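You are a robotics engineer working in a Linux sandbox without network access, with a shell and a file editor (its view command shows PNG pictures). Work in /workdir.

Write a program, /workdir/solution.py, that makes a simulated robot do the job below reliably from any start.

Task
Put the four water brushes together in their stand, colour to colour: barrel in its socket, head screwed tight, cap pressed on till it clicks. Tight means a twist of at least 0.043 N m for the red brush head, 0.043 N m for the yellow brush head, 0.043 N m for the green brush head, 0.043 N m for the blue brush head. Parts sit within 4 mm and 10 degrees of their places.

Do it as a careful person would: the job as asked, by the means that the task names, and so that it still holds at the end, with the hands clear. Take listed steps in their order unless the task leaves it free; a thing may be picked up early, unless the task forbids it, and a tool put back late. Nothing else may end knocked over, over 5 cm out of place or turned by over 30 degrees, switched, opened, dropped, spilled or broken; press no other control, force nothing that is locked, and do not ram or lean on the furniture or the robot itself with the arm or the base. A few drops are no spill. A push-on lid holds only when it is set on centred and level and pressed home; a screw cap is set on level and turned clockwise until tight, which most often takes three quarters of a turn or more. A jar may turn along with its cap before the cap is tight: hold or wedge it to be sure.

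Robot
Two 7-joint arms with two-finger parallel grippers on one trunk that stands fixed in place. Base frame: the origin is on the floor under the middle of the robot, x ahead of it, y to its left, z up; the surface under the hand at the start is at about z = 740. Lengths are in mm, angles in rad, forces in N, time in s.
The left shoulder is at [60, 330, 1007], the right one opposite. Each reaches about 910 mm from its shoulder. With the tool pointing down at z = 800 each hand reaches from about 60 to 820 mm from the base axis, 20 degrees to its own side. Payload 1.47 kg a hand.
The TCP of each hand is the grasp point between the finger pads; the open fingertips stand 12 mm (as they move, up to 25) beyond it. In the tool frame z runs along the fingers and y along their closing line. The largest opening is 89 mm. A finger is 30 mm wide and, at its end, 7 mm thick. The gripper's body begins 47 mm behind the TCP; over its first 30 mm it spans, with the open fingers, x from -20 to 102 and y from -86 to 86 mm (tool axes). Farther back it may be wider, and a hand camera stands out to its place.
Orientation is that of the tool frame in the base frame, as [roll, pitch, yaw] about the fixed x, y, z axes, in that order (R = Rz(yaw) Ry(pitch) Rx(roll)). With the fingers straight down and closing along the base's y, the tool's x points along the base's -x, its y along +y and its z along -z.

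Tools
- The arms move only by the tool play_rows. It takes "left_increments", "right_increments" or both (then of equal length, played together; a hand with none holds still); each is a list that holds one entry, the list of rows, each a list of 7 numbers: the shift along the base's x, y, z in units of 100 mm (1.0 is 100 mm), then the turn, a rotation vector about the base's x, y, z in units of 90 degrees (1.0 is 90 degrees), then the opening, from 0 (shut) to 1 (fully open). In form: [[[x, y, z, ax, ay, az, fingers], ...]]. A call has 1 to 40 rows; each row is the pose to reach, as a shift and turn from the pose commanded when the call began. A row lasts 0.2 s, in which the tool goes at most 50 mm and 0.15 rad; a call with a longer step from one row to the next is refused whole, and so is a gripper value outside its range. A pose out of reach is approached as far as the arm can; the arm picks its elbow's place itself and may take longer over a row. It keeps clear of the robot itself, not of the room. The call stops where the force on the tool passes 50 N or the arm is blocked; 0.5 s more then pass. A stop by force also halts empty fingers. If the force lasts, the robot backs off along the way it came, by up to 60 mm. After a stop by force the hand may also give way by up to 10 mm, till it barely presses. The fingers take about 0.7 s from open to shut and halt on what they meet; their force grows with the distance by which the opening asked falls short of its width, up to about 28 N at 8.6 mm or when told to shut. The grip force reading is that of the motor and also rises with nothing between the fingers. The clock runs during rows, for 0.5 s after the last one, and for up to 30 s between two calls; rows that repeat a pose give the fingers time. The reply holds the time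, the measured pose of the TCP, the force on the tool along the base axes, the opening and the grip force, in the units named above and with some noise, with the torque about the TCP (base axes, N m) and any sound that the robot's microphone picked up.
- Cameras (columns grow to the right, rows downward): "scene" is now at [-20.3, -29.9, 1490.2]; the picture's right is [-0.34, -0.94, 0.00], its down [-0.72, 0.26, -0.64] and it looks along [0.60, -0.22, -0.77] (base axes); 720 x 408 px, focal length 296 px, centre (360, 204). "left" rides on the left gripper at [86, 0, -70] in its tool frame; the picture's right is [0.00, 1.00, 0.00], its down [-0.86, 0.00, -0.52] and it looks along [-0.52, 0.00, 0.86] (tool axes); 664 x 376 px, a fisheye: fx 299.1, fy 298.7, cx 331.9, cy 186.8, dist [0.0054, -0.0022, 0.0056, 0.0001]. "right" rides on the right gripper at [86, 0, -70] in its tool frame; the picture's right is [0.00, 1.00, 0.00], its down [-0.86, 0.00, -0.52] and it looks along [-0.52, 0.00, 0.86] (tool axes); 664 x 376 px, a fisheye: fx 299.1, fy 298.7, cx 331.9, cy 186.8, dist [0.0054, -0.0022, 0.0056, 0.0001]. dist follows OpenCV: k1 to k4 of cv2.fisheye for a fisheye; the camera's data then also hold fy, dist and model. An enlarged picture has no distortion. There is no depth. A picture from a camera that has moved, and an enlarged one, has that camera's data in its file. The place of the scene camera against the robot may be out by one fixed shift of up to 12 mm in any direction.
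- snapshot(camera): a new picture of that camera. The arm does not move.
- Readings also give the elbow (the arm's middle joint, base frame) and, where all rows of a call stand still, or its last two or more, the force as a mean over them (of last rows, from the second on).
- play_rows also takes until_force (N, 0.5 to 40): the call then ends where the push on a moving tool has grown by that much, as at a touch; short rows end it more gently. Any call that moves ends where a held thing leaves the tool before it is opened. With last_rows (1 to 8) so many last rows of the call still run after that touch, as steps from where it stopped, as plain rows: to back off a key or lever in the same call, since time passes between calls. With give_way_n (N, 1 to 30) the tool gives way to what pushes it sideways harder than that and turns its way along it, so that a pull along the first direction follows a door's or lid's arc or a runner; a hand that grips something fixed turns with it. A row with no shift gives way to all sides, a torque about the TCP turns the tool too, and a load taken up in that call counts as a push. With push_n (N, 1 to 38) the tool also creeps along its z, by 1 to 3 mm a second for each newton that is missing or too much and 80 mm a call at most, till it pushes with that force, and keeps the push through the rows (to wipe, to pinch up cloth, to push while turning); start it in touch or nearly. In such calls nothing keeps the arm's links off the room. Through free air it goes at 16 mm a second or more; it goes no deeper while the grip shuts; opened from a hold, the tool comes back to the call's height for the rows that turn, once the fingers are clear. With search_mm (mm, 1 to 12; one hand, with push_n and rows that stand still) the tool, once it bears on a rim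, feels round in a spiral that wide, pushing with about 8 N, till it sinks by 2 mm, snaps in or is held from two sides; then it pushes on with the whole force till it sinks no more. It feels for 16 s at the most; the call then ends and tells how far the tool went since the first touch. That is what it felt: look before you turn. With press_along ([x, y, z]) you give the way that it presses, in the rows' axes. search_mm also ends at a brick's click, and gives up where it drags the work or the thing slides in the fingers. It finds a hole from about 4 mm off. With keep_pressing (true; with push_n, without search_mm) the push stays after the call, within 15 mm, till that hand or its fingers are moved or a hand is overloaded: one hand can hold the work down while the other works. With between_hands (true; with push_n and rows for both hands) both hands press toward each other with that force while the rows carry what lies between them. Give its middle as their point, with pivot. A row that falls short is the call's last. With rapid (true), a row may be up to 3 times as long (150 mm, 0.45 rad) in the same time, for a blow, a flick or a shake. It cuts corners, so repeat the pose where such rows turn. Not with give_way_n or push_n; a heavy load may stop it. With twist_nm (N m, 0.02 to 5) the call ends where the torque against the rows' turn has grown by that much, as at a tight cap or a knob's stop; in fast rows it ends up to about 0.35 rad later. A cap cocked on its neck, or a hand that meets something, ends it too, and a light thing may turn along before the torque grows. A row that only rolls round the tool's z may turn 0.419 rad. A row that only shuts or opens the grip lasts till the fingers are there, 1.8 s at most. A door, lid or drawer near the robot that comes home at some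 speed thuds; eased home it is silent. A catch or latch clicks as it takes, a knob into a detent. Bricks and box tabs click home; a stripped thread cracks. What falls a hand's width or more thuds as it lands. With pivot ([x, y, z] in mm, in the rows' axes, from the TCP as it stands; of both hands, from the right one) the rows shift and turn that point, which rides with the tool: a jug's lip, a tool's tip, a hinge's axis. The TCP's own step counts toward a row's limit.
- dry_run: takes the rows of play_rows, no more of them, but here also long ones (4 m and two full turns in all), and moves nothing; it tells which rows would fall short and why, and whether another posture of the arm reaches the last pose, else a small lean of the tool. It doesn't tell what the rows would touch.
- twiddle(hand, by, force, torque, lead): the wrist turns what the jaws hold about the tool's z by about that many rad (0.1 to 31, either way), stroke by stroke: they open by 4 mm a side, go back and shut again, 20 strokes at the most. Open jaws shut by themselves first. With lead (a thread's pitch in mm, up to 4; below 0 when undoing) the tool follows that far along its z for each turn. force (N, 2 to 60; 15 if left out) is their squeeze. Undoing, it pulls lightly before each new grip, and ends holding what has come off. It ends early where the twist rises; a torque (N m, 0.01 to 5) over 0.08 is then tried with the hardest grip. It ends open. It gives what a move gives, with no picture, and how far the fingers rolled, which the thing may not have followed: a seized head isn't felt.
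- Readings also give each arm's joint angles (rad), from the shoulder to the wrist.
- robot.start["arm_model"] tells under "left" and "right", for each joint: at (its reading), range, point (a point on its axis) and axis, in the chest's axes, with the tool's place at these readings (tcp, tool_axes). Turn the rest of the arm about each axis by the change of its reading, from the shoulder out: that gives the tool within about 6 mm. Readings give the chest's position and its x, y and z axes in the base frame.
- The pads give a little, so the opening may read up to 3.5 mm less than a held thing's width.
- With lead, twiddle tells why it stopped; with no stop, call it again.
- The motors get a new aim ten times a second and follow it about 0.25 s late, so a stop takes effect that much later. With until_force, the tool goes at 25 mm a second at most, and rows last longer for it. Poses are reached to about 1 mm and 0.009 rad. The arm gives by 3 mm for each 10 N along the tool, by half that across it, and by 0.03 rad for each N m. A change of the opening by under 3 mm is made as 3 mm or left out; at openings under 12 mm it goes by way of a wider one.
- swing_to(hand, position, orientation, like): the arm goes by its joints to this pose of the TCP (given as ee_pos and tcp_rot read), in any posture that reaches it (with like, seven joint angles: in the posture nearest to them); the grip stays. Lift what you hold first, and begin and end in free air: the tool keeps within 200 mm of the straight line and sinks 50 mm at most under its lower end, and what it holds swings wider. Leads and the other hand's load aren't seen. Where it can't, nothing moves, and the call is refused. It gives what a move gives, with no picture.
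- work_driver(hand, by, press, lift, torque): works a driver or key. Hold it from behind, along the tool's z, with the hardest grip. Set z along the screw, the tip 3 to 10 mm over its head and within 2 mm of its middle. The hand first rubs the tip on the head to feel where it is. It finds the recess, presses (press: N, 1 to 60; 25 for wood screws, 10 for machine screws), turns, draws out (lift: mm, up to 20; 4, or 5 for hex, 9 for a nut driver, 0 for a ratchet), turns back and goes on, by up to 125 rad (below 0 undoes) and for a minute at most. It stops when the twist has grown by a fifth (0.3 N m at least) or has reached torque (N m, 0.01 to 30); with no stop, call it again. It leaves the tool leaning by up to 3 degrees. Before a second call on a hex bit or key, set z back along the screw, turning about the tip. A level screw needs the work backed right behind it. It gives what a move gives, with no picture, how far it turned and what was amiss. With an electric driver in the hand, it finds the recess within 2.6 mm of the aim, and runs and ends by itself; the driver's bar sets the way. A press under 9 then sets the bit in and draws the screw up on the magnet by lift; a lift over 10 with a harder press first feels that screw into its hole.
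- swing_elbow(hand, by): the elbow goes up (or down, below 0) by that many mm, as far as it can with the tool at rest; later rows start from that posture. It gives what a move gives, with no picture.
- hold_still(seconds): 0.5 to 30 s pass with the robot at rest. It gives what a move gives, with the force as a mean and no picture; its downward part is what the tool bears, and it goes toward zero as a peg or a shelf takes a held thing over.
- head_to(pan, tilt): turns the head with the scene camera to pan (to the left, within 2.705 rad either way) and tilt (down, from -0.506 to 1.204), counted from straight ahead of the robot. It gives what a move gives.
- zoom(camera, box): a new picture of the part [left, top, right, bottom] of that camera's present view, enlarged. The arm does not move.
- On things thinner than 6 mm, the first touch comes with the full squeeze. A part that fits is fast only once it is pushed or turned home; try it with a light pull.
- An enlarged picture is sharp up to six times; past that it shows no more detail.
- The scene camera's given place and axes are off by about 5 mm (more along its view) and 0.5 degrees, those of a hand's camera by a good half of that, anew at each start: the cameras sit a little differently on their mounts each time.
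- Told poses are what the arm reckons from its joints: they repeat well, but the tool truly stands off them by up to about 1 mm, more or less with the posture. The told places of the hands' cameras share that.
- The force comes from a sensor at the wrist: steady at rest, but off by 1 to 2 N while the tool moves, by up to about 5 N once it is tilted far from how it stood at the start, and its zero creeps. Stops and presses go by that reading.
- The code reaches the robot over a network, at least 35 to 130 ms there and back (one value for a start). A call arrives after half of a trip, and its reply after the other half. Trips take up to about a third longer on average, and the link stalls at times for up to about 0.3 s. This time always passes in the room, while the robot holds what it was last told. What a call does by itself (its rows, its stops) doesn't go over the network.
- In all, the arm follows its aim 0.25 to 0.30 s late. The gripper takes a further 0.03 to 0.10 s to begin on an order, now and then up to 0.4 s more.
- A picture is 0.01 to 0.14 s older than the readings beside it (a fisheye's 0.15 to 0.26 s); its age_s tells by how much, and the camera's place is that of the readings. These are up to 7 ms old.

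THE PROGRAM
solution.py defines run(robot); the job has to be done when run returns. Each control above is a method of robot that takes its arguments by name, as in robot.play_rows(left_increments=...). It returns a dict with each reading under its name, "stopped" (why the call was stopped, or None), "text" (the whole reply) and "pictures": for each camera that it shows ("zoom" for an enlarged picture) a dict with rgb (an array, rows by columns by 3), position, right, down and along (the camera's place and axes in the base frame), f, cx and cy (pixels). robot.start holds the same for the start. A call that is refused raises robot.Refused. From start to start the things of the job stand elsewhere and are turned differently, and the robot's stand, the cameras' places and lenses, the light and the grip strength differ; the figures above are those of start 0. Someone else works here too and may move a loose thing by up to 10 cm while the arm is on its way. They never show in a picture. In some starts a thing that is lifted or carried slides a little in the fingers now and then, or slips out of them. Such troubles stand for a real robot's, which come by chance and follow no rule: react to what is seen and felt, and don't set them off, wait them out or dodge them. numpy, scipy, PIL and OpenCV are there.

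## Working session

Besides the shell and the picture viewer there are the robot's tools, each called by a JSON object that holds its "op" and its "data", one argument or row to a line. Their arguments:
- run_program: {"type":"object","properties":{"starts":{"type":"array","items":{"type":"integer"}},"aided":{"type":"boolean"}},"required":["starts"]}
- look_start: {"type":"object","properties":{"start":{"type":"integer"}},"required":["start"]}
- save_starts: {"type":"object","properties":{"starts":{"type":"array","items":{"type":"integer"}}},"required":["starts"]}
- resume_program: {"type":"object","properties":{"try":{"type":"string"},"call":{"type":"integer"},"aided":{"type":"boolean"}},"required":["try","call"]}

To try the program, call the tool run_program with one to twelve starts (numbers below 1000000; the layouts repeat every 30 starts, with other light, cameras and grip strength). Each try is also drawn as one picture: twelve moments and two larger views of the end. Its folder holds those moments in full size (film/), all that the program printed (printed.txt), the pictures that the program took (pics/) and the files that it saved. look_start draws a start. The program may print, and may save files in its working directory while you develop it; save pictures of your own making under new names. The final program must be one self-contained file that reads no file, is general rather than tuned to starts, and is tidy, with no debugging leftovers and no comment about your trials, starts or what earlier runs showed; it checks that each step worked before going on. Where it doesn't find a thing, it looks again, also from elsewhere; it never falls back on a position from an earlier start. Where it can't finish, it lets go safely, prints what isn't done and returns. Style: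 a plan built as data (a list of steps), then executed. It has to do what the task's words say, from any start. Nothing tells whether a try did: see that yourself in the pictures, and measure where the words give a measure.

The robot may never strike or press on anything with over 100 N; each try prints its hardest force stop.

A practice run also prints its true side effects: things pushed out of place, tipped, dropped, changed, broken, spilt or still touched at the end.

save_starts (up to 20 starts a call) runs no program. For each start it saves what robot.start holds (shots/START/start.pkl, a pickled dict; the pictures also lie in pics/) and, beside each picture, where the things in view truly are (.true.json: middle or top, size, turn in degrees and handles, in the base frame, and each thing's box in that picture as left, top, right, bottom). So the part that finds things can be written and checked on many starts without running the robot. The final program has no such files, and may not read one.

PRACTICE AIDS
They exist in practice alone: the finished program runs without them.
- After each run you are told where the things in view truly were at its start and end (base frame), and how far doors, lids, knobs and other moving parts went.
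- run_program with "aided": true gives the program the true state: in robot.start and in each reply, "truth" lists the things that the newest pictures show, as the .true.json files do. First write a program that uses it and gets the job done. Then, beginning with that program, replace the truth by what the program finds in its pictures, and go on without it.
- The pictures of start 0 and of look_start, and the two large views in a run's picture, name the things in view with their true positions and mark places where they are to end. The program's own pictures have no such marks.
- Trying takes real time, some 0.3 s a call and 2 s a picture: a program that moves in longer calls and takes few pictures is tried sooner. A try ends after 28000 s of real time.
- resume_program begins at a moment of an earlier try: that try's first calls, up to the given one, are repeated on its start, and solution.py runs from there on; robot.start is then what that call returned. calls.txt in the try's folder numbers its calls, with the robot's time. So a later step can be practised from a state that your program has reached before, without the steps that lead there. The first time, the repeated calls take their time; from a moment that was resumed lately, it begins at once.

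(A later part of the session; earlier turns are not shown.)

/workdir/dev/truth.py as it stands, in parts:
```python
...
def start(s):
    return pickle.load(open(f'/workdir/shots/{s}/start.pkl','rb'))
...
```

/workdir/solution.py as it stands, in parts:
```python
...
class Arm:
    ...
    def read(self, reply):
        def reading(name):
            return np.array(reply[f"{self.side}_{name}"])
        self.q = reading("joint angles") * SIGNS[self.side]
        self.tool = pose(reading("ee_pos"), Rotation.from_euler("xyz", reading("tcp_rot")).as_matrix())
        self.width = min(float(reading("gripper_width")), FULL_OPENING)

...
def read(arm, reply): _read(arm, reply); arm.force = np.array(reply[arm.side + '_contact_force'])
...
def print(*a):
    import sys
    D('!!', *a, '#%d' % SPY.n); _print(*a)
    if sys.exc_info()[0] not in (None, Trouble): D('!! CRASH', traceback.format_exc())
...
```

```bash
cd /workdir && cat src/*.py > solution.py && wc -l solution.py && awk 'length>120' solution.py | wc -l; python3 -m pyflakes solution.py 2>&1 | head; grep -n -i "truth\|debug\|open(\|pickle\|imwrite\|start [0-9]\|trial\|earlier run" solution.py; grep -l -i "crack" runs/04*/debug.txt | wc -l; grep -h "twiddle" runs/046_start65/debug.txt | head -3; sed -n 1,115p solution.py
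```

```text
1808 solution.py
0
python3.13: No module named pyflakes
0
   #288 twiddle the twist at the wrist rose to the torque asked for  
  twiddled left 18.78 maxF 1.16 z 873.60 room 1.01
   #352 twiddle the twist at the wrist rose to the torque asked for  
"""Assemble four water brushes in their stand: barrels, then heads, then caps.

The hand cameras find the parts by colour and measure them by their outlines.
Every grasp, placing and arm path is checked against a model of the table built
from the same pictures.  Lengths are in mm, angles in rad, forces in N.
"""
import itertools
from collections import Counter, namedtuple

import cv2
import numpy as np
from numpy.linalg import inv
from scipy.spatial.transform import Rotation

X, Y, UP = np.eye(3)
TABLE = 740.0
COLOURS = ("red", "yellow", "green", "blue")


class Trouble(Exception):
    """A step did not work out; it may be tried again."""


# ------------------------------------------------------------------ geometry

def norm(v):
    return np.linalg.norm(v, axis=-1)


def unit(v):
    return v / (norm(v)[..., None] + 1e-12)


def heading(angle):
    return np.array([np.cos(angle), np.sin(angle), 0.0])


def pose(place=(0, 0, 0), axes=np.eye(3)):
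    matrix = np.eye(4)
    matrix[:3, :3], matrix[:3, 3] = axes, place
    return matrix


def frame(z, x):
    """Right-handed axes with the given z, and x as near as it can be to the given x."""
    z = unit(np.asarray(z, float))
    y = np.cross(z, x)
    y = unit(y if norm(y) > 1e-6 else np.cross(z, np.roll(x, 1)))
    return np.column_stack([np.cross(y, z), y, z])


def shifted(matrix, by):
    return pose(by) @ matrix


def apply(matrix, points):
    """Points of a frame (or of each in a stack of frames) in the frame around it."""
    points = np.asarray(points, float)
    place = matrix[..., :3, 3] if points.ndim == 1 else matrix[..., None, :3, 3]
    return points @ np.swapaxes(matrix[..., :3, :3], -1, -2) + place


def turn(vector):
    return Rotation.from_rotvec(vector).as_matrix()


def turn_between(start, end):
    return Rotation.from_matrix(end[..., :3, :3] @ np.swapaxes(start[..., :3, :3], -1, -2)).as_rotvec()


def sweep(poses):
    """Poses close together along the straight ways between the given ones."""
    steps = [poses[0]]
    for start, end in zip(poses, poses[1:]):
        shift, spin = end[:3, 3] - start[:3, 3], turn_between(start, end)
        shares = np.linspace(0, 1, 2 + int(max(norm(shift) / 6, norm(spin) / 0.06)))[1:]
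        steps += [pose(start[:3, 3] + shift * share, turn(spin * share) @ start[:3, :3]) for share in shares]
    return np.array(steps)


def spun(matrix, angle):
    return matrix @ pose(axes=about(2, angle))


def angle_between(a, b):
    return np.arccos(np.clip(np.sum(unit(a) * unit(b), axis=-1), -1, 1))


def about(axis, angle):
    """Rotation matrices about the x, y or z axis (0, 1, 2) for an array of angles."""
    i, j = (axis + 1) % 3, (axis + 2) % 3
    matrix = np.zeros(np.shape(angle) + (3, 3))
    matrix[..., axis, axis] = 1
    matrix[..., i, i] = matrix[..., j, j] = np.cos(angle)
    matrix[..., j, i] = np.sin(angle)
    matrix[..., i, j] = -np.sin(angle)
    return matrix


def roll_pitch_yaw(matrix):
    yaw = np.arctan2(matrix[1, 0], matrix[0, 0])
    rest = about(2, -yaw) @ matrix[:3, :3]
    return [float(np.arctan2(-rest[1, 2], rest[1, 1])), float(np.arctan2(-rest[2, 0], rest[0, 0])), float(yaw)]


Block = namedtuple("Block", "pose half radius")  # a box, grown all round by a radius


def block(within, middle, half, radius=0.0):
    return Block(within @ pose(middle), np.array(half, float), radius)


def summit(one):
    return one.pose[2, 3] + np.abs(one.pose[2, :3]) @ one.half + one.radius
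```

```bash
cd /workdir && python3 - <<'E'
import ast,re,collections
s=open('solution.py').read(); t=ast.parse(s)
names=collections.Counter(re.findall(r'[A-Za-z_]\w*',s))
defs=[n.name for n in ast.walk(t) if isinstance(n,(ast.FunctionDef,ast.ClassDef))]+[x.id for n in t.body if isinstance(n,ast.Assign) for tt in n.targets for x in ast.walk(tt) if isinstance(x,ast.Name)]
print('unused',[d for d in defs if names[d]<2])
E
cp solution.py final_v1.py; md5sum solution.py
```

```text
unused ['__str__']
1ef57015628a2fc4694694e3a1f39498  solution.py
```

{"op": "run_program", "data": {
  "starts": [100,101,102,103,104,105,106,107,108,109,110,111]
}}

```text
start 100: the program ran to its end; ended at 1460 s after 757 calls; force stops 0; side effects: none; picture: runs/050_start100/film.png
truly, at the start (base frame, mm): brush stand middle [466.0, 0.0, 760.0], turned 4.0 degrees; red brush barrel middle [469.0, -397.0, 764.0], turned -101.0 degrees; yellow brush barrel middle [489.0, -295.0, 764.0], turned -101.0 degrees; green brush barrel middle [459.0, -448.0, 764.0], turned -101.0 degrees; blue brush barrel middle [479.0, -346.0, 764.0], turned -101.0 degrees; red brush head middle [767.0, -214.0, 746.0], turned -160.0 degrees; red brush cap middle [596.0, 66.0, 748.0], turned 122.0 degrees; yellow brush head middle [427.0, -125.0, 748.0], turned 125.0 degrees; yellow brush cap middle [655.0, -232.0, 756.0], turned 69.0 degrees; green brush head middle [524.0, -174.0, 748.0], turned -36.0 degrees; green brush cap middle [584.0, -395.0, 748.0], turned -146.0 degrees; blue brush head middle [670.0, -167.0, 755.0], turned 68.0 degrees; blue brush cap middle [604.0, -139.0, 747.0], turned -80.0 degrees; barrel board middle [473.0, -371.0, 748.0], turned -101.0 degrees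; peg board middle [684.0, -179.0, 749.0], turned -91.0 degrees; stamp frame middle [555.0, 273.0, 774.0], turned -90.0 degrees
truly, at the end (base frame, mm): brush stand middle [466.0, -1.0, 760.0], turned 4.0 degrees; red brush barrel middle [381.0, -1.0, 799.0], turned 1.0 degrees; yellow brush barrel middle [437.0, 3.0, 799.0], turned 2.0 degrees; green brush barrel middle [493.0, 8.0, 799.0], turned 2.0 degrees; blue brush barrel middle [549.0, 12.0, 799.0], turned 3.0 degrees; red brush head middle [381.0, -1.0, 868.0], turned 160.0 degrees; red brush cap middle [381.0, -1.0, 881.0], turned 29.0 degrees; yellow brush head middle [437.0, 3.0, 868.0], turned -67.0 degrees; yellow brush cap middle [437.0, 3.0, 881.0], turned -86.0 degrees; green brush head middle [493.0, 8.0, 868.0], turned -57.0 degrees; green brush cap middle [493.0, 8.0, 881.0], turned 119.0 degrees; blue brush head middle [549.0, 12.0, 868.0], turned -46.0 degrees; blue brush cap middle [549.0, 12.0, 881.0], turned -76.0 degrees; barrel board middle [473.0, -371.0, 748.0], turned -101.0 degrees; stamp frame middle [555.0, 273.0, 774.0], turned -90.0 degrees
All four brushes are assembled.

start 101: the program ran to its end; ended at 1572 s after 771 calls; force stops 0; side effects: none; picture: runs/050_start101/film.png
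truly, at the start (base frame, mm): brush stand middle [508.0, -21.0, 760.0], turned -128.0 degrees; red brush barrel middle [551.0, -304.0, 764.0], turned -91.0 degrees; yellow brush barrel middle [553.0, -200.0, 764.0], turned -91.0 degrees; green brush barrel middle [551.0, -356.0, 764.0], turned -91.0 degrees; blue brush barrel middle [552.0, -252.0, 764.0], turned -91.0 degrees; red brush head middle [720.0, 154.0, 748.0], turned -9.0 degrees; red brush cap middle [454.0, -257.0, 747.0], turned -180.0 degrees; yellow brush head middle [656.0, -69.0, 755.0], turned 77.0 degrees; yellow brush cap middle [708.0, -276.0, 756.0], turned 89.0 degrees; green brush head middle [745.0, -176.0, 746.0], turned -136.0 degrees; green brush cap middle [695.0, -186.0, 756.0], turned 84.0 degrees; blue brush head middle [745.0, -73.0, 748.0], turned 90.0 degrees; blue brush cap middle [658.0, 88.0, 747.0], turned 129.0 degrees; barrel board middle [550.0, -278.0, 748.0], turned -91.0 degrees; stamp frame middle [555.0, 323.0, 774.0], turned -90.0 degrees; thumb nut middle [680.0, 303.0, 756.0], turned 90.0 degrees
truly, at the end (base frame, mm): brush stand middle [507.0, -21.0, 760.0], turned -128.0 degrees; red brush barrel middle [564.0, 41.0, 799.0], turned -129.0 degrees; yellow brush barrel middle [530.0, -3.0, 799.0], turned -128.0 degrees; green brush barrel middle [495.0, -47.0, 799.0], turned -129.0 degrees; blue brush barrel middle [460.0, -91.0, 799.0], turned -129.0 degrees; red brush head middle [564.0, 41.0, 868.0], turned 74.0 degrees; red brush cap middle [564.0, 41.0, 881.0], turned 177.0 degrees; yellow brush head middle [530.0, -3.0, 868.0], turned -164.0 degrees; yellow brush cap middle [530.0, -3.0, 881.0], turned -8.0 degrees; green brush head middle [495.0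, -47.0, 868.0], turned 116.0 degrees; green brush cap middle [495.0, -47.0, 881.0], turned 144.0 degrees; blue brush head middle [460.0, -91.0, 868.0], turned -43.0 degrees; blue brush cap middle [460.0, -91.0, 881.0], turned 114.0 degrees; stamp frame middle [555.0, 323.0, 774.0], turned -90.0 degrees; barrel board middle [550.0, -278.0, 748.0], turned -91.0 degrees
set on the yellow cap: the fingers missed the yellow cap
All four brushes are assembled.

start 102: the program ran to its end; ended at 1432 s after 723 calls; force stops 0; side effects: none; picture: runs/050_start102/film.png
truly, at the start (base frame, mm): brush stand middle [515.0, -3.0, 760.0], turned 172.0 degrees; red brush barrel middle [575.0, -443.0, 764.0], turned -99.0 degrees; yellow brush barrel middle [590.0, -340.0, 764.0], turned -99.0 degrees; green brush barrel middle [567.0, -495.0, 764.0], turned -99.0 degrees; blue brush barrel middle [583.0, -392.0, 764.0], turned -99.0 degrees; red brush head middle [715.0, -77.0, 752.0], turned 124.0 degrees; red brush cap middle [499.0, -232.0, 748.0], turned -150.0 degrees; yellow brush head middle [728.0, -412.0, 755.0], turned -124.0 degrees; yellow brush cap middle [705.0, -193.0, 753.0], turned -178.0 degrees; green brush head middle [644.0, -243.0, 746.0], turned -124.0 degrees; green brush cap middle [668.0, -343.0, 747.0], turned 11.0 degrees; blue brush head middle [610.0, -96.0, 746.0], turned 49.0 degrees; blue brush cap middle [808.0, -238.0, 747.0], turned -23.0 degrees; barrel board middle [577.0, -417.0, 748.0], turned -99.0 degrees; stamp frame middle [605.0, 223.0, 774.0], turned -90.0 degrees; thumb nut middle [730.0, 203.0, 756.0], turned 90.0 degrees
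truly, at the end (base frame, mm): brush stand middle [515.0, -3.0, 760.0], turned 172.0 degrees; red brush barrel middle [598.0, -20.0, 799.0], turned -9.0 degrees; yellow brush barrel middle [542.0, -13.0, 799.0], turned -8.0 degrees; green brush barrel middle [487.0, -5.0, 799.0], turned 170.0 degrees; blue brush barrel middle [431.0, 2.0, 799.0], turned 169.0 degrees; red brush head middle [598.0, -20.0, 868.0], turned -52.0 degrees; red brush cap middle [598.0, -20.0, 881.0], turned -81.0 degrees; yellow brush head middle [542.0, -13.0, 868.0], turned 88.0 degrees; yellow brush cap middle [542.0, -13.0, 881.0], turned -67.0 degrees; green brush head middle [487.0, -5.0, 868.0], turned -92.0 degrees; green brush cap middle [487.0, -5.0, 881.0], turned -173.0 degrees; blue brush head middle [431.0, 2.0, 868.0], turned 151.0 degrees; blue brush cap middle [431.0, 2.0, 881.0], turned 1.0 degrees
All four brushes are assembled.

start 103: the program ran to its end; ended at 2009 s after 980 calls; force stops 0; side effects: none; picture: runs/050_start103/film.png
truly, at the start (base frame, mm): brush stand middle [506.0, -16.0, 760.0], turned 107.0 degrees; red brush barrel middle [428.0, -333.0, 764.0], turned -88.0 degrees; yellow brush barrel middle [424.0, -229.0, 764.0], turned -88.0 degrees; green brush barrel middle [429.0, -385.0, 764.0], turned -88.0 degrees; blue brush barrel middle [426.0, -281.0, 764.0], turned -88.0 degrees; red brush head middle [624.0, -228.0, 748.0], turned 166.0 degrees; red brush cap middle [737.0, -99.0, 747.0], turned -29.0 degrees; yellow brush head middle [663.0, 74.0, 746.0], turned -42.0 degrees; yellow brush cap middle [713.0, -356.0, 756.0], turned 102.0 degrees; green brush head middle [755.0, -178.0, 746.0], turned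 -163.0 degrees; green brush cap middle [737.0, -316.0, 752.0], turned 40.0 degrees; blue brush head middle [599.0, -306.0, 746.0], turned -38.0 degrees; blue brush cap middle [614.0, -118.0, 748.0], turned -152.0 degrees; barrel board middle [425.0, -307.0, 748.0], turned -88.0 degrees; peg board middle [685.0, -197.0, 749.0], turned -90.0 degrees; stamp frame middle [555.0, 273.0, 774.0], turned -90.0 degrees
truly, at the end (base frame, mm): brush stand middle [506.0, -16.0, 760.0], turned 107.0 degrees; red brush barrel middle [525.0, -98.0, 799.0], turned -75.0 degrees; yellow brush barrel middle [508.0, -44.0, 799.0], turned -75.0 degrees; green brush barrel middle [491.0, 9.0, 799.0], turned -75.0 degrees; blue brush barrel middle [475.0, 63.0, 799.0], turned -76.0 degrees; red brush head middle [525.0, -98.0, 868.0], turned -76.0 degrees; red brush cap middle [525.0, -98.0, 881.0], turned -166.0 degrees; yellow brush head middle [508.0, -44.0, 868.0], turned 45.0 degrees; yellow brush cap middle [508.0, -44.0, 881.0], turned -176.0 degrees; green brush head middle [491.0, 9.0, 868.0], turned -120.0 degrees; green brush cap middle [491.0, 9.0, 881.0], turned 67.0 degrees; blue brush head middle [475.0, 63.0, 868.0], turned 175.0 degrees; blue brush cap middle [475.0, 63.0, 881.0], turned -176.0 degrees; barrel board middle [425.0, -307.0, 748.0], turned -88.0 degrees; stamp frame middle [555.0, 273.0, 774.0], turned -90.0 degrees
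stand the blue barrel: the blue barrel does not sit down in its socket
set on the blue head: the blue head has shifted in the fingers
set on the blue cap: the fingers met something above the blue cap
set on the blue cap: the fingers met something above the blue cap
All four brushes are assembled.

start 104: the program ran to its end; ended at 1679 s after 860 calls; force stops 0; side effects: none; picture: runs/050_start104/film.png
truly, at the start (base frame, mm): brush stand middle [424.0, -39.0, 760.0], turned -38.0 degrees; red brush barrel middle [459.0, -320.0, 764.0], turned -103.0 degrees; yellow brush barrel middle [483.0, -219.0, 764.0], turned -103.0 degrees; green brush barrel middle [447.0, -371.0, 764.0], turned -103.0 degrees; blue brush barrel middle [471.0, -270.0, 764.0], turned -103.0 degrees; red brush head middle [597.0, -194.0, 746.0], turned -24.0 degrees; red brush cap middle [758.0, -240.0, 747.0], turned -25.0 degrees; yellow brush head middle [680.0, -419.0, 748.0], turned -167.0 degrees; yellow brush cap middle [748.0, -372.0, 747.0], turned -113.0 degrees; green brush head middle [696.0, -80.0, 755.0], turned 140.0 degrees; green brush cap middle [525.0, -429.0, 748.0], turned 47.0 degrees; blue brush head middle [746.0, -27.0, 746.0], turned -60.0 degrees; blue brush cap middle [747.0, -132.0, 748.0], turned -174.0 degrees; barrel board middle [464.0, -295.0, 748.0], turned -103.0 degrees; stamp frame middle [555.0, 273.0, 774.0], turned -90.0 degrees; peg board middle [672.0, -173.0, 749.0], turned -92.0 degrees
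truly, at the end (base frame, mm): brush stand middle [424.0, -39.0, 760.0], turned -38.0 degrees; red brush barrel middle [362.0, 18.0, 799.0], turned 140.0 degrees; yellow brush barrel middle [406.0, -17.0, 799.0], turned 140.0 degrees; green brush barrel middle [450.0, -51.0, 799.0], turned 141.0 degrees; blue brush barrel middle [493.0, -86.0, 799.0], turned -40.0 degrees; red brush head middle [362.0, 18.0, 868.0], turned 21.0 degrees; red brush cap middle [362.0, 18.0, 881.0], turned 81.0 degrees; yellow brush head middle [406.0, -17.0, 868.0], turned -101.0 degrees; yellow brush cap middle [406.0, -17.0, 881.0], turned 48.0 degrees; green brush head middle [450.0, -51.0, 868.0], turned 41.0 degrees; green brush cap middle [450.0, -51.0, 881.0], turned -112.0 degrees; blue brush head middle [493.0, -86.0, 868.0], turned -42.0 degrees; blue brush cap middle [493.0, -86.0, 881.0], turned 10.0 degrees; barrel board middle [464.0, -295.0, 748.0], turned -103.0 degrees; stamp frame middle [555.0, 273.0, 774.0], turned -90.0 degrees
set on the blue head: the blue head cannot be brought to the stand
All four brushes are assembled.

start 105: the program ran to its end; ended at 1724 s after 861 calls; force stops 0; side effects: none; picture: runs/050_start105/film.png
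truly, at the start (base frame, mm): brush stand middle [529.0, -29.0, 760.0], turned 60.0 degrees; red brush barrel middle [597.0, -363.0, 764.0], turned -90.0 degrees; yellow brush barrel middle [597.0, -259.0, 764.0], turned -90.0 degrees; green brush barrel middle [597.0, -415.0, 764.0], turned -90.0 degrees; blue brush barrel middle [597.0, -311.0, 764.0], turned -90.0 degrees; red brush head middle [813.0, -90.0, 746.0], turned -162.0 degrees; red brush cap middle [812.0, -284.0, 747.0], turned 140.0 degrees; yellow brush head middle [671.0, -37.0, 748.0], turned 155.0 degrees; yellow brush cap middle [679.0, -303.0, 747.0], turned 157.0 degrees; green brush head middle [684.0, 53.0, 746.0], turned 33.0 degrees; green brush cap middle [734.0, -417.0, 748.0], turned -19.0 degrees; blue brush head middle [676.0, -133.0, 746.0], turned 24.0 degrees; blue brush cap middle [502.0, -390.0, 747.0], turned -148.0 degrees; barrel board middle [595.0, -337.0, 748.0], turned -90.0 degrees; stamp frame middle [605.0, 273.0, 774.0], turned -90.0 degrees; thumb nut middle [730.0, 252.0, 756.0], turned 90.0 degrees
truly, at the end (base frame, mm): brush stand middle [529.0, -29.0, 760.0], turned 60.0 degrees; red brush barrel middle [482.0, -99.0, 799.0], turned -120.0 degrees; yellow brush barrel middle [510.0, -50.0, 799.0], turned -120.0 degrees; green brush barrel middle [538.0, -2.0, 799.0], turned -120.0 degrees; blue brush barrel middle [566.0, 47.0, 799.0], turned -120.0 degrees; red brush head middle [482.0, -99.0, 868.0], turned -72.0 degrees; red brush cap middle [482.0, -99.0, 881.0], turned 91.0 degrees; yellow brush head middle [510.0, -50.0, 868.0], turned 57.0 degrees; yellow brush cap middle [510.0, -50.0, 881.0], turned -120.0 degrees; green brush head middle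 [538.0, -2.0, 868.0], turned -169.0 degrees; green brush cap middle [538.0, -2.0, 881.0], turned -14.0 degrees; blue brush head middle [566.0, 47.0, 868.0], turned 140.0 degrees; blue brush cap middle [566.0, 47.0, 881.0], turned -179.0 degrees
set on the yellow head: the yellow head is not where it was
set on the yellow cap: the fingers missed the yellow cap
All four brushes are assembled.

start 106: the program ran to its end; ended at 1691 s after 832 calls; force stops 0; side effects: none; picture: runs/050_start106/film.png
truly, at the start (base frame, mm): brush stand middle [573.0, -173.0, 760.0], turned -81.0 degrees; red brush barrel middle [443.0, -491.0, 764.0], turned -110.0 degrees; yellow brush barrel middle [479.0, -393.0, 764.0], turned -110.0 degrees; green brush barrel middle [425.0, -540.0, 764.0], turned -110.0 degrees; blue brush barrel middle [461.0, -442.0, 764.0], turned -110.0 degrees; red brush head middle [738.0, -176.0, 749.0], turned -57.0 degrees; red brush cap middle [666.0, -544.0, 747.0], turned 110.0 degrees; yellow brush head middle [674.0, -345.0, 755.0], turned 42.0 degrees; yellow brush cap middle [693.0, -515.0, 748.0], turned -109.0 degrees; green brush head middle [397.0, -258.0, 748.0], turned -114.0 degrees; green brush cap middle [703.0, -219.0, 756.0], turned -12.0 degrees; blue brush head middle [458.0, -212.0, 746.0], turned -139.0 degrees; blue brush cap middle [708.0, -553.0, 748.0], turned -123.0 degrees; barrel board middle [450.0, -466.0, 748.0], turned -110.0 degrees; stamp frame middle [555.0, 173.0, 774.0], turned -90.0 degrees
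truly, at the end (base frame, mm): brush stand middle [574.0, -173.0, 760.0], turned -81.0 degrees; red brush barrel middle [565.0, -89.0, 799.0], turned -83.0 degrees; yellow brush barrel middle [575.0, -144.0, 799.0], turned -83.0 degrees; green brush barrel middle [584.0, -199.0, 799.0], turned -83.0 degrees; blue brush barrel middle [593.0, -254.0, 799.0], turned 98.0 degrees; red brush head middle [565.0, -89.0, 868.0], turned 87.0 degrees; red brush cap middle [565.0, -89.0, 881.0], turned 63.0 degrees; yellow brush head middle [575.0, -144.0, 868.0], turned -144.0 degrees; yellow brush cap middle [575.0, -144.0, 881.0], turned -20.0 degrees; green brush head middle [584.0, -199.0, 868.0], turned -142.0 degrees; green brush cap middle [584.0, -199.0, 881.0], turned -138.0 degrees; blue brush head middle [593.0, -254.0, 868.0], turned -122.0 degrees; blue brush cap middle [593.0, -254.0, 881.0], turned 126.0 degrees; red letter peg middle [507.0, 453.0, 762.0], turned -90.0 degrees; barrel board middle [450.0, -466.0, 748.0], turned -110.0 degrees; letter rack middle [540.0, 453.0, 749.0], turned -90.0 degrees
stand the blue barrel: the blue barrel slipped out of the fingers
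stand the blue barrel: the blue barrel slipped out of the fingers
All four brushes are assembled.

start 107: the program ran to its end; ended at 1426 s after 732 calls; force stops 0; side effects: none; picture: runs/050_start107/film.png
truly, at the start (base frame, mm): brush stand middle [495.0, 22.0, 760.0], turned -78.0 degrees; red brush barrel middle [472.0, -331.0, 764.0], turned -89.0 degrees; yellow brush barrel middle [470.0, -227.0, 764.0], turned -89.0 degrees; green brush barrel middle [473.0, -383.0, 764.0], turned -89.0 degrees; blue brush barrel middle [471.0, -279.0, 764.0], turned -89.0 degrees; red brush head middle [606.0, 45.0, 748.0], turned 22.0 degrees; red brush cap middle [709.0, -453.0, 747.0], turned -12.0 degrees; yellow brush head middle [631.0, -328.0, 752.0], turned 133.0 degrees; yellow brush cap middle [592.0, -199.0, 748.0], turned -67.0 degrees; green brush head middle [757.0, -95.0, 746.0], turned 72.0 degrees; green brush cap middle [609.0, -168.0, 748.0], turned 54.0 degrees; blue brush head middle [393.0, -86.0, 748.0], turned 51.0 degrees; blue brush cap middle [753.0, 16.0, 747.0], turned 13.0 degrees; barrel board middle [470.0, -305.0, 748.0], turned -89.0 degrees; stamp frame middle [555.0, 273.0, 774.0], turned -90.0 degrees; thumb nut middle [680.0, 252.0, 756.0], turned 90.0 degrees
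truly, at the end (base frame, mm): brush stand middle [495.0, 22.0, 760.0], turned -78.0 degrees; red brush barrel middle [483.0, 106.0, 799.0], turned -78.0 degrees; yellow brush barrel middle [495.0, 51.0, 799.0], turned -80.0 degrees; green brush barrel middle [506.0, -4.0, 799.0], turned -82.0 degrees; blue brush barrel middle [518.0, -59.0, 799.0], turned -80.0 degrees; red brush head middle [483.0, 106.0, 868.0], turned 108.0 degrees; red brush cap middle [483.0, 106.0, 881.0], turned -160.0 degrees; yellow brush head middle [495.0, 51.0, 868.0], turned 152.0 degrees; yellow brush cap middle [495.0, 51.0, 881.0], turned -171.0 degrees; green brush head middle [506.0, -4.0, 868.0], turned -104.0 degrees; green brush cap middle [506.0, -4.0, 881.0], turned 159.0 degrees; blue brush head middle [518.0, -59.0, 868.0], turned 178.0 degrees; blue brush cap middle [518.0, -59.0, 881.0], turned 146.0 degrees; barrel board middle [470.0, -305.0, 748.0], turned -89.0 degrees; stamp frame middle [555.0, 273.0, 774.0], turned -90.0 degrees
All four brushes are assembled.

start 108: the program ran to its end; ended at 1464 s after 737 calls; force stops 0; side effects: none; picture: runs/050_start108/film.png
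truly, at the start (base frame, mm): brush stand middle [491.0, -156.0, 760.0], turned -110.0 degrees; red brush barrel middle [482.0, -473.0, 764.0], turned -95.0 degrees; yellow brush barrel middle [491.0, -369.0, 764.0], turned -95.0 degrees; green brush barrel middle [477.0, -525.0, 764.0], turned -95.0 degrees; blue brush barrel middle [486.0, -421.0, 764.0], turned -95.0 degrees; red brush head middle [743.0, -525.0, 748.0], turned -2.0 degrees; red brush cap middle [635.0, -323.0, 753.0], turned -109.0 degrees; yellow brush head middle [606.0, -130.0, 748.0], turned 126.0 degrees; yellow brush cap middle [762.0, -311.0, 747.0], turned 142.0 degrees; green brush head middle [646.0, -414.0, 752.0], turned -115.0 degrees; green brush cap middle [622.0, -220.0, 747.0], turned -93.0 degrees; blue brush head middle [586.0, -478.0, 746.0], turned 142.0 degrees; blue brush cap middle [518.0, -608.0, 748.0], turned -103.0 degrees; stamp frame middle [555.0, 173.0, 774.0], turned -90.0 degrees; thumb nut middle [680.0, 152.0, 756.0], turned 90.0 degrees; barrel board middle [483.0, -447.0, 748.0], turned -95.0 degrees
truly, at the end (base frame, mm): brush stand middle [491.0, -156.0, 760.0], turned -110.0 degrees; red brush barrel middle [526.0, -79.0, 799.0], turned -110.0 degrees; yellow brush barrel middle [506.0, -132.0, 799.0], turned -110.0 degrees; green brush barrel middle [487.0, -184.0, 799.0], turned -112.0 degrees; blue brush barrel middle [468.0, -237.0, 799.0], turned 70.0 degrees; red brush head middle [526.0, -79.0, 868.0], turned -22.0 degrees; red brush cap middle [526.0, -79.0, 881.0], turned -37.0 degrees; yellow brush head middle [506.0, -132.0, 868.0], turned -23.0 degrees; yellow brush cap middle [506.0, -132.0, 881.0], turned -87.0 degrees; green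 brush head middle [487.0, -184.0, 868.0], turned -37.0 degrees; green brush cap middle [487.0, -184.0, 881.0], turned -17.0 degrees; blue brush head middle [468.0, -237.0, 868.0], turned -89.0 degrees; blue brush cap middle [468.0, -237.0, 881.0], turned -96.0 degrees; red letter peg middle [507.0, 453.0, 762.0], turned -90.0 degrees; barrel board middle [483.0, -447.0, 748.0], turned -95.0 degrees; letter rack middle [540.0, 453.0, 749.0], turned -90.0 degrees
set on the red cap: the fingers missed the red cap
All four brushes are assembled.

start 109: the program ran to its end; ended at 1497 s after 775 calls; force stops 0; side effects: none; picture: runs/050_start109/film.png
truly, at the start (base frame, mm): brush stand middle [518.0, 53.0, 760.0], turned -73.0 degrees; red brush barrel middle [524.0, -343.0, 764.0], turned -84.0 degrees; yellow brush barrel middle [514.0, -240.0, 764.0], turned -84.0 degrees; green brush barrel middle [529.0, -395.0, 764.0], turned -84.0 degrees; blue brush barrel middle [519.0, -291.0, 764.0], turned -84.0 degrees; red brush head middle [774.0, -127.0, 748.0], turned -44.0 degrees; red brush cap middle [697.0, -115.0, 756.0], turned 140.0 degrees; yellow brush head middle [648.0, -14.0, 755.0], turned -105.0 degrees; yellow brush cap middle [774.0, 81.0, 748.0], turned -137.0 degrees; green brush head middle [568.0, -113.0, 746.0], turned -140.0 degrees; green brush cap middle [631.0, -142.0, 747.0], turned -16.0 degrees; blue brush head middle [684.0, 77.0, 755.0], turned -117.0 degrees; blue brush cap middle [716.0, -207.0, 756.0], turned -168.0 degrees; barrel board middle [520.0, -317.0, 748.0], turned -84.0 degrees; stamp frame middle [605.0, 323.0, 774.0], turned -90.0 degrees; peg board middle [675.0, -90.0, 749.0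], turned -83.0 degrees
truly, at the end (base frame, mm): brush stand middle [518.0, 52.0, 760.0], turned -73.0 degrees; red brush barrel middle [499.0, 135.0, 799.0], turned -73.0 degrees; yellow brush barrel middle [515.0, 81.0, 799.0], turned -75.0 degrees; green brush barrel middle [532.0, 28.0, 799.0], turned -75.0 degrees; blue brush barrel middle [549.0, -26.0, 799.0], turned -75.0 degrees; red brush head middle [499.0, 135.0, 868.0], turned 170.0 degrees; red brush cap middle [499.0, 135.0, 881.0], turned -161.0 degrees; yellow brush head middle [515.0, 81.0, 868.0], turned -172.0 degrees; yellow brush cap middle [515.0, 81.0, 881.0], turned -101.0 degrees; green brush head middle [532.0, 28.0, 868.0], turned -171.0 degrees; green brush cap middle [532.0, 28.0, 881.0], turned -143.0 degrees; blue brush head middle [549.0, -26.0, 868.0], turned -59.0 degrees; blue brush cap middle [549.0, -26.0, 881.0], turned 168.0 degrees; barrel board middle [520.0, -317.0, 748.0], turned -84.0 degrees
stand the red barrel: the right arm was stopped on its way
while laying down: the right arm was stopped on its way
stand the red barrel: the right arm was stopped on its way
All four brushes are assembled.

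start 110: the program ran to its end; ended at 1536 s after 772 calls; force stops 0; side effects: none; picture: runs/050_start110/film.png
truly, at the start (base frame, mm): brush stand middle [563.0, 12.0, 760.0], turned -107.0 degrees; red brush barrel middle [476.0, -357.0, 764.0], turned -87.0 degrees; yellow brush barrel middle [471.0, -253.0, 764.0], turned -87.0 degrees; green brush barrel middle [478.0, -408.0, 764.0], turned -87.0 degrees; blue brush barrel middle [473.0, -305.0, 764.0], turned -87.0 degrees; red brush head middle [732.0, 41.0, 748.0], turned -16.0 degrees; red brush cap middle [701.0, -418.0, 748.0], turned -98.0 degrees; yellow brush cap middle [637.0, -345.0, 753.0], turned 136.0 degrees; green brush head middle [396.0, -109.0, 748.0], turned -85.0 degrees; green brush cap middle [386.0, -361.0, 747.0], turned -69.0 degrees; blue brush head middle [728.0, -325.0, 752.0], turned 62.0 degrees; blue brush cap middle [738.0, -271.0, 752.0], turned 48.0 degrees; barrel board middle [473.0, -331.0, 748.0], turned -87.0 degrees; stamp frame middle [555.0, 273.0, 774.0], turned -90.0 degrees
truly, at the end (base frame, mm): brush stand middle [563.0, 12.0, 760.0], turned -107.0 degrees; red brush barrel middle [593.0, 90.0, 799.0], turned -107.0 degrees; yellow brush barrel middle [577.0, 37.0, 799.0], turned -110.0 degrees; green brush barrel middle [561.0, -17.0, 799.0], turned -107.0 degrees; blue brush barrel middle [544.0, -70.0, 799.0], turned -109.0 degrees; red brush head middle [593.0, 90.0, 868.0], turned 63.0 degrees; red brush cap middle [593.0, 90.0, 881.0], turned 91.0 degrees; yellow brush head middle [577.0, 37.0, 868.0], turned 74.0 degrees; yellow brush cap middle [577.0, 37.0, 881.0], turned 139.0 degrees; green brush head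 middle [561.0, -17.0, 868.0], turned -47.0 degrees; green brush cap middle [561.0, -17.0, 881.0], turned 104.0 degrees; blue brush head middle [544.0, -70.0, 868.0], turned -180.0 degrees; blue brush cap middle [544.0, -70.0, 881.0], turned -63.0 degrees; barrel board middle [474.0, -330.0, 748.0], turned -88.0 degrees; stamp frame middle [555.0, 273.0, 774.0], turned -90.0 degrees
stand the red barrel: the fingers missed the red barrel
stand the green barrel: the green barrel slipped out of the fingers
set on the green cap: the green cap slipped out of the fingers
All four brushes are assembled.

start 111: the program ran to its end; ended at 1625 s after 794 calls; force stops 0; side effects: none; picture: runs/050_start111/film.png
truly, at the start (base frame, mm): brush stand middle [622.0, 42.0, 760.0], turned -94.0 degrees; red brush barrel middle [597.0, -313.0, 764.0], turned -90.0 degrees; yellow brush barrel middle [597.0, -209.0, 764.0], turned -90.0 degrees; green brush barrel middle [597.0, -365.0, 764.0], turned -90.0 degrees; blue brush barrel middle [597.0, -261.0, 764.0], turned -90.0 degrees; red brush cap middle [682.0, 157.0, 747.0], turned -29.0 degrees; yellow brush head middle [504.0, 32.0, 746.0], turned -121.0 degrees; yellow brush cap middle [697.0, -385.0, 747.0], turned -11.0 degrees; green brush head middle [638.0, -129.0, 748.0], turned 31.0 degrees; green brush cap middle [498.0, -254.0, 747.0], turned -55.0 degrees; blue brush head middle [448.0, -6.0, 746.0], turned 161.0 degrees; blue brush cap middle [801.0, -358.0, 748.0], turned 160.0 degrees; barrel board middle [595.0, -287.0, 748.0], turned -90.0 degrees; stamp frame middle [605.0, 323.0, 774.0], turned -90.0 degrees; thumb nut middle [730.0, 303.0, 756.0], turned 90.0 degrees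; thumb nut middle [730.0, 363.0, 756.0], turned 90.0 degrees
truly, at the end (base frame, mm): brush stand middle [622.0, 42.0, 760.0], turned -94.0 degrees; red brush barrel middle [633.0, 126.0, 799.0], turned -95.0 degrees; yellow brush barrel middle [630.0, 70.0, 799.0], turned -96.0 degrees; green brush barrel middle [627.0, 14.0, 799.0], turned -97.0 degrees; blue brush barrel middle [623.0, -42.0, 799.0], turned -95.0 degrees; red brush head middle [633.0, 126.0, 868.0], turned 34.0 degrees; red brush cap middle [633.0, 126.0, 881.0], turned 103.0 degrees; yellow brush head middle [630.0, 70.0, 868.0], turned -170.0 degrees; yellow brush cap middle [630.0, 70.0, 881.0], turned 161.0 degrees; green brush head middle [627.0, 14.0, 868.0], turned -133.0 degrees; green brush cap middle [627.0, 14.0, 881.0], turned 142.0 degrees; blue brush head middle [623.0, -42.0, 868.0], turned -89.0 degrees; blue brush cap middle [623.0, -42.0, 881.0], turned -118.0 degrees
stand the green barrel: the fingers missed the green barrel
All four brushes are assembled.
```

```bash
cd /workdir && ls runs/050_start109 runs/050_start109/film; grep -n -i "stop\|block" runs/050_start109/calls.txt | head -12 | cut -c1-220; sed -n 28,75p runs/050_start109/calls.txt | cut -c1-160 | tr '\n' ';'
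```

```text
runs/050_start109:
calls.txt
film
film.png
pics
printed.txt
solution.py

runs/050_start109/film:
00_0s.png
01_67s.png
02_109s.png
03_181s.png
04_253s.png
05_354s.png
06_485s.png
07_677s.png
08_938s.png
09_1105s.png
10_1308s.png
11_1497s.png
28 64.5 s swing_to;29 65.4 s play_rows;30 65.5 s zoom;31 67.0 s play_rows;32 67.1 s zoom;33 68.8 s play_rows;34 70.2 s play_rows;35 71.5 s play_rows;36 73.7 s play_rows;37 75.0 s play_rows;38 77.6 s play_rows;39 80.0 s swing_to;40 81.4 s swing_to;41 83.7 s swing_to;42 85.9 s play_rows;43 88.4 s swing_to;44 89.7 s swing_to;45 90.9 s play_rows;46 96.3 s swing_to;47 100.8 s play_rows;48 103.0 s play_rows;49 104.3 s play_rows;50 105.9 s play_rows;51 108.5 s swing_to;52 109.7 s play_rows;53 111.6 s swing_to;54 111.6 s snapshot;55 113.3 s swing_to;56 113.3 s snapshot;57 114.6 s swing_to;58 114.6 s snapshot;59 116.5 s swing_to;60 116.6 s snapshot;61 118.2 s swing_to;62 119.8 s play_rows;63 121.5 s swing_to;64 121.7 s snapshot;65 123.2 s swing_to;66 123.2 s snapshot;67 124.9 s swing_to;68 124.9 s snapshot;69 127.1 s swing_to;70 128.6 s swing_to;71 128.7 s snapshot;72 161.1 s swing_to;73 162.7 s play_rows;74 164.9 s swing_to;75 166.4 s swing_to;
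```

View /workdir/runs/050_start109/film.png

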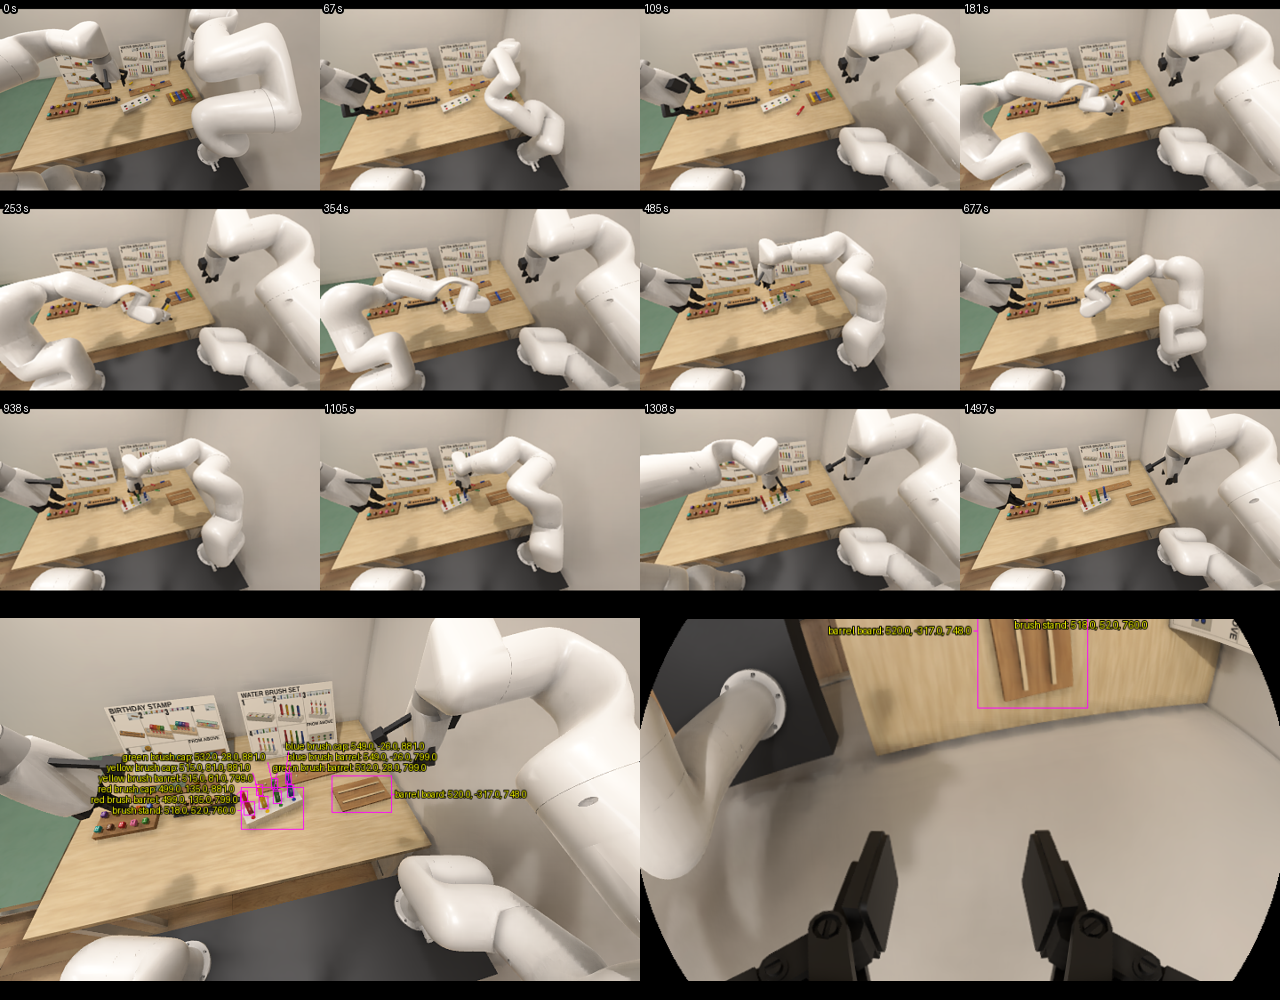

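```bash
cd /workdir && cat > solution.py <<'E'
def run(robot):
    print(robot.start["stopped"])
    print("\n".join(l for l in robot.start["text"].split("\n") if not l.startswith(("left", "chest", "head"))))
E
```

```text
(no output)
```

{"op": "resume_program", "data": {
  "try": "050_start109",
  "call": 41,
  "aided": true
}}

```text
start 109: the program ran to its end; ended at 84 s after 0 calls; force stops 0; side effects: red barrel is still touched; picture: runs/051_start109/film.png
truly, at the start (base frame, mm): brush stand middle [518.0, 53.0, 760.0], turned -73.0 degrees; red brush barrel middle [524.0, -343.0, 764.0], turned -84.0 degrees; yellow brush barrel middle [514.0, -240.0, 764.0], turned -84.0 degrees; green brush barrel middle [529.0, -395.0, 764.0], turned -84.0 degrees; blue brush barrel middle [519.0, -291.0, 764.0], turned -84.0 degrees; red brush head middle [774.0, -127.0, 748.0], turned -44.0 degrees; red brush cap middle [697.0, -115.0, 756.0], turned 140.0 degrees; yellow brush head middle [648.0, -14.0, 755.0], turned -105.0 degrees; yellow brush cap middle [774.0, 81.0, 748.0], turned -137.0 degrees; green brush head middle [568.0, -113.0, 746.0], turned -140.0 degrees; green brush cap middle [631.0, -142.0, 747.0], turned -16.0 degrees; blue brush head middle [684.0, 77.0, 755.0], turned -117.0 degrees; blue brush cap middle [716.0, -207.0, 756.0], turned -168.0 degrees; barrel board middle [520.0, -317.0, 748.0], turned -84.0 degrees; stamp frame middle [605.0, 323.0, 774.0], turned -90.0 degrees; peg board middle [675.0, -90.0, 749.0], turned -83.0 degrees
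truly, at the end (base frame, mm): brush stand middle [518.0, 53.0, 760.0], turned -73.0 degrees; red brush barrel middle [485.0, -112.0, 869.0], turned 114.0 degrees; yellow brush barrel middle [514.0, -240.0, 764.0], turned -84.0 degrees; green brush barrel middle [529.0, -395.0, 764.0], turned -84.0 degrees; blue brush barrel middle [519.0, -291.0, 764.0], turned -84.0 degrees; red brush head middle [774.0, -127.0, 748.0], turned -44.0 degrees; red brush cap middle [697.0, -115.0, 756.0], turned 140.0 degrees; yellow brush head middle [648.0, -14.0, 755.0], turned -105.0 degrees; yellow brush cap middle [774.0, 81.0, 748.0], turned -137.0 degrees; green brush head middle [568.0, -113.0, 746.0], turned -140.0 degrees; green brush cap middle [631.0, -142.0, 747.0], turned -16.0 degrees; blue brush head middle [684.0, 77.0, 755.0], turned -117.0 degrees; blue brush cap middle [716.0, -207.0, 756.0], turned -168.0 degrees; barrel board middle [520.0, -317.0, 748.0], turned -84.0 degrees; peg board middle [675.0, -90.0, 749.0], turned -83.0 degrees
stopped (right hand): the arm was blocked (forearm on something outside); the commanded pose is now the measured one
time: 83.7
right_ee_pos: [466.7, -122.7, 907.9]
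right_tcp_rot: [-3.079, -0.096, 0.421]
right_contact_force: [-0.1, -0.2, -0.1]
right_torque: [0.0, -0.02, 0.0]
right_gripper_width: 20.0
right_gripper_force: 27.5
right_joint angles: [-1.272, 0.211, 1.754, 2.285, -0.209, 0.805, 0.188]
right_elbow: [124.9, -365.0, 1294.9]
the right forearm leant on something, up to 34 N
stops so far: 1
stopped (right hand): the arm was blocked (forearm on something outside); the commanded pose is now the measured one
```

```bash
cd /workdir && cp final_v1.py solution.py && sed -n 116,186p src/a_math.py | tail -32; sed -n 218,281p src/a_math.py; ls runs/051_start109/film
```

```text
def room_along(poses, balls, blocks):
    """The least room round balls (x, y, z, radius) that ride on a frame through some poses."""
    return clearance(apply(sweep(poses), balls[:, :3]), balls[:, 3], blocks).min()


# ---------------------------------------------------------------- kinematics

SHOULDER = {"left": np.array([60.0, 330.0, 1007.0]), "right": np.array([60.0, -330.0, 1007.0])}
SIGNS = {"left": np.array([-1.0, 1, -1, 1, -1, 1, -1]), "right": np.ones(7)}
LOW = np.array([-3.054, -2.024, -3.054, 0.42, -3.054, -1.658, -3.054])
HIGH = np.array([3.054, 2.059, 3.054, 3.159, 3.054, 3.106, 3.054])
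REST = np.array([-0.25, -0.85, 0.25, 2.3, 0.0, 1.5, 0.0])
LEVERS = np.array([600, 600, 400, 500, 280, 280, 110])
UPPER_ARM, FOREARM, WRIST = np.array([[52.5, 0, 293], [-77.5, 0, 342.5], [-76, 0, 247]])
FULL_OPENING = 88.8
CAMERA = pose([86, 0, -70], frame([-0.517, 0, 0.856], Y))

# Balls (x, y, z, radius) that cover links 2 to 6 of the right arm; the left is its mirror image.
LINK_BALLS = [np.array(balls, float) for balls in (
    [(0, 80, 0, 58), (0, 75, 65, 52), (0, 25, 130, 50), (0, 0, 190, 50)],
    [(-45, 0, -50, 50), (-45, 35, -30, 45), (0, 0, 0, 54), (0, -50, 0, 50)],
    [(0, -95, 0, 48), (-40, -100, 35, 40), (-77, -90, 75, 44), (-77, -45, 75, 46), (-77, 10, 55, 48),
     (-77, 0, 135, 46), (-77, 0, 185, 46)],
    [(0, -15, -120, 40), (0, -60, -65, 32), (0, -62, 0, 42)],
    [(0, -5, 0, 46), (0, 25, 0, 44), (-76, 0, -10, 46), (-76, 0, 45, 44), (-76, 0, 95, 44)])]
LINK_RADII = np.concatenate(LINK_BALLS)[:, 3] + 10


def fingertip(opening):
    """How far the fingertips stand beyond the TCP."""
def tool_pose(side, q):
    return links(side, np.atleast_2d(q))[2].reshape(q.shape[:-1] + (4, 4))


def arm_balls(side, q, in_hand=np.zeros((0, 4))):
    """Middles and radii of the balls on the links, then of those given in the tool frame."""
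    axes, origins, tool = links(side, q)
    mirror = [1, SIGNS[side][0], 1]
    middles = [(balls[:, :3] * mirror) @ np.swapaxes(link, 1, 2) + origin[:, None]
               for balls, link, origin in zip(LINK_BALLS, axes, origins)]
    return np.concatenate(middles + [apply(tool, in_hand[:, :3])], 1), np.r_[LINK_RADII, in_hand[:, 3]]


def postures(side, target, count=90):
    """Postures that reach a tool pose, in closed form, for many angles of the last joint."""
    last = np.linspace(-2.8, 2.8, count)
    hand = target[:3, :3] @ about(2, -last - np.pi)
    to_wrist = target[:3, 3] - hand @ WRIST - SHOULDER[side]
    way, wrist_axis = unit(to_wrist), hand[:, :, 1]
    a, b = norm(UPPER_ARM), norm(FOREARM)
    found = []
    with np.errstate(invalid="ignore", divide="ignore"):
        bend = np.arccos((norm(to_wrist) ** 2 - a * a - b * b) / (2 * a * b)) + angle_between(UPPER_ARM, FOREARM)
        in_arm = UPPER_ARM + about(1, bend) @ FOREARM
        slant = np.arctan2(in_arm[:, 0], in_arm[:, 2])
        along = np.sum(way * wrist_axis, 1)
        across = wrist_axis - along[:, None] * way
        swivel = np.arccos(-along / norm(across) / np.tan(bend - slant))[:, None]
        for branch, flip in itertools.product((1, -1), repeat=2):
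            out = np.cos(swivel) * unit(across) + branch * np.sin(swivel) * np.cross(way, unit(across))
            y = np.cross(way, out)
            z = np.cos(slant)[:, None] * way - np.sin(slant)[:, None] * out
            x = np.cross(y, z)
            fore = np.stack([x, y, z], -1) @ about(1, bend)
            local = np.swapaxes(fore, 1, 2) @ hand
            twist = np.arctan2(-local[:, 0, 1], local[:, 1, 1])
            nod = np.arctan2(-local[:, 2, 0], local[:, 2, 2])
            found.append(np.column_stack([np.arctan2(flip * z[:, 1], flip * z[:, 0]), flip * np.arccos(z[:, 2]),
                                          np.arctan2(flip * y[:, 2], -flip * x[:, 2]), bend, twist, nod, last]))
    found = np.concatenate(found)
    return found[joint_room(found) > 0.16]


def joint_room(q):
    return np.minimum(q - LOW, HIGH - q).min(-1)


def follow(side, q, target):
    """Where postures end when the tool goes straight to a near pose with least joint motion (nan if it can't)."""
    for _ in range(6):
        (upper, rolled, fore, twisted, hand), (shoulder, elbow, _, wrist, _), tool = links(side, np.nan_to_num(q))
        tcp = tool[:, :3, 3]
        axes = np.stack([np.tile(UP, (len(q), 1)), upper[..., 1], upper[..., 2], rolled[..., 1], fore[..., 2],
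                         twisted[..., 1], hand[..., 2]], 1)
        arms = tcp[:, None] - np.stack([shoulder] * 3 + [elbow, wrist, wrist, tcp], 1)
        rates = np.concatenate([np.cross(axes, arms) / 300, axes], 2)
        error = np.column_stack([(target[:3, 3] - tcp) / 300, turn_between(tool, target)])
        step = (rates @ np.linalg.solve(np.swapaxes(rates, 1, 2) @ rates + 1e-4 * np.eye(6), error[..., None]))[..., 0]
        q = q + step / np.maximum(1, np.abs(step).max(1, keepdims=True) / 0.3)
    return np.where(norm(error)[:, None] < 0.004, q, np.nan)


def joint_line(start, end):
    return np.linspace(start, end, 2 + int(norm((end - start) * LEVERS) / 12))
00_0s.png
01_6s.png
02_13s.png
03_13s.png
04_19s.png
05_24s.png
06_61s.png
07_67s.png
08_74s.png
09_74s.png
10_80s.png
11_84s.png
```

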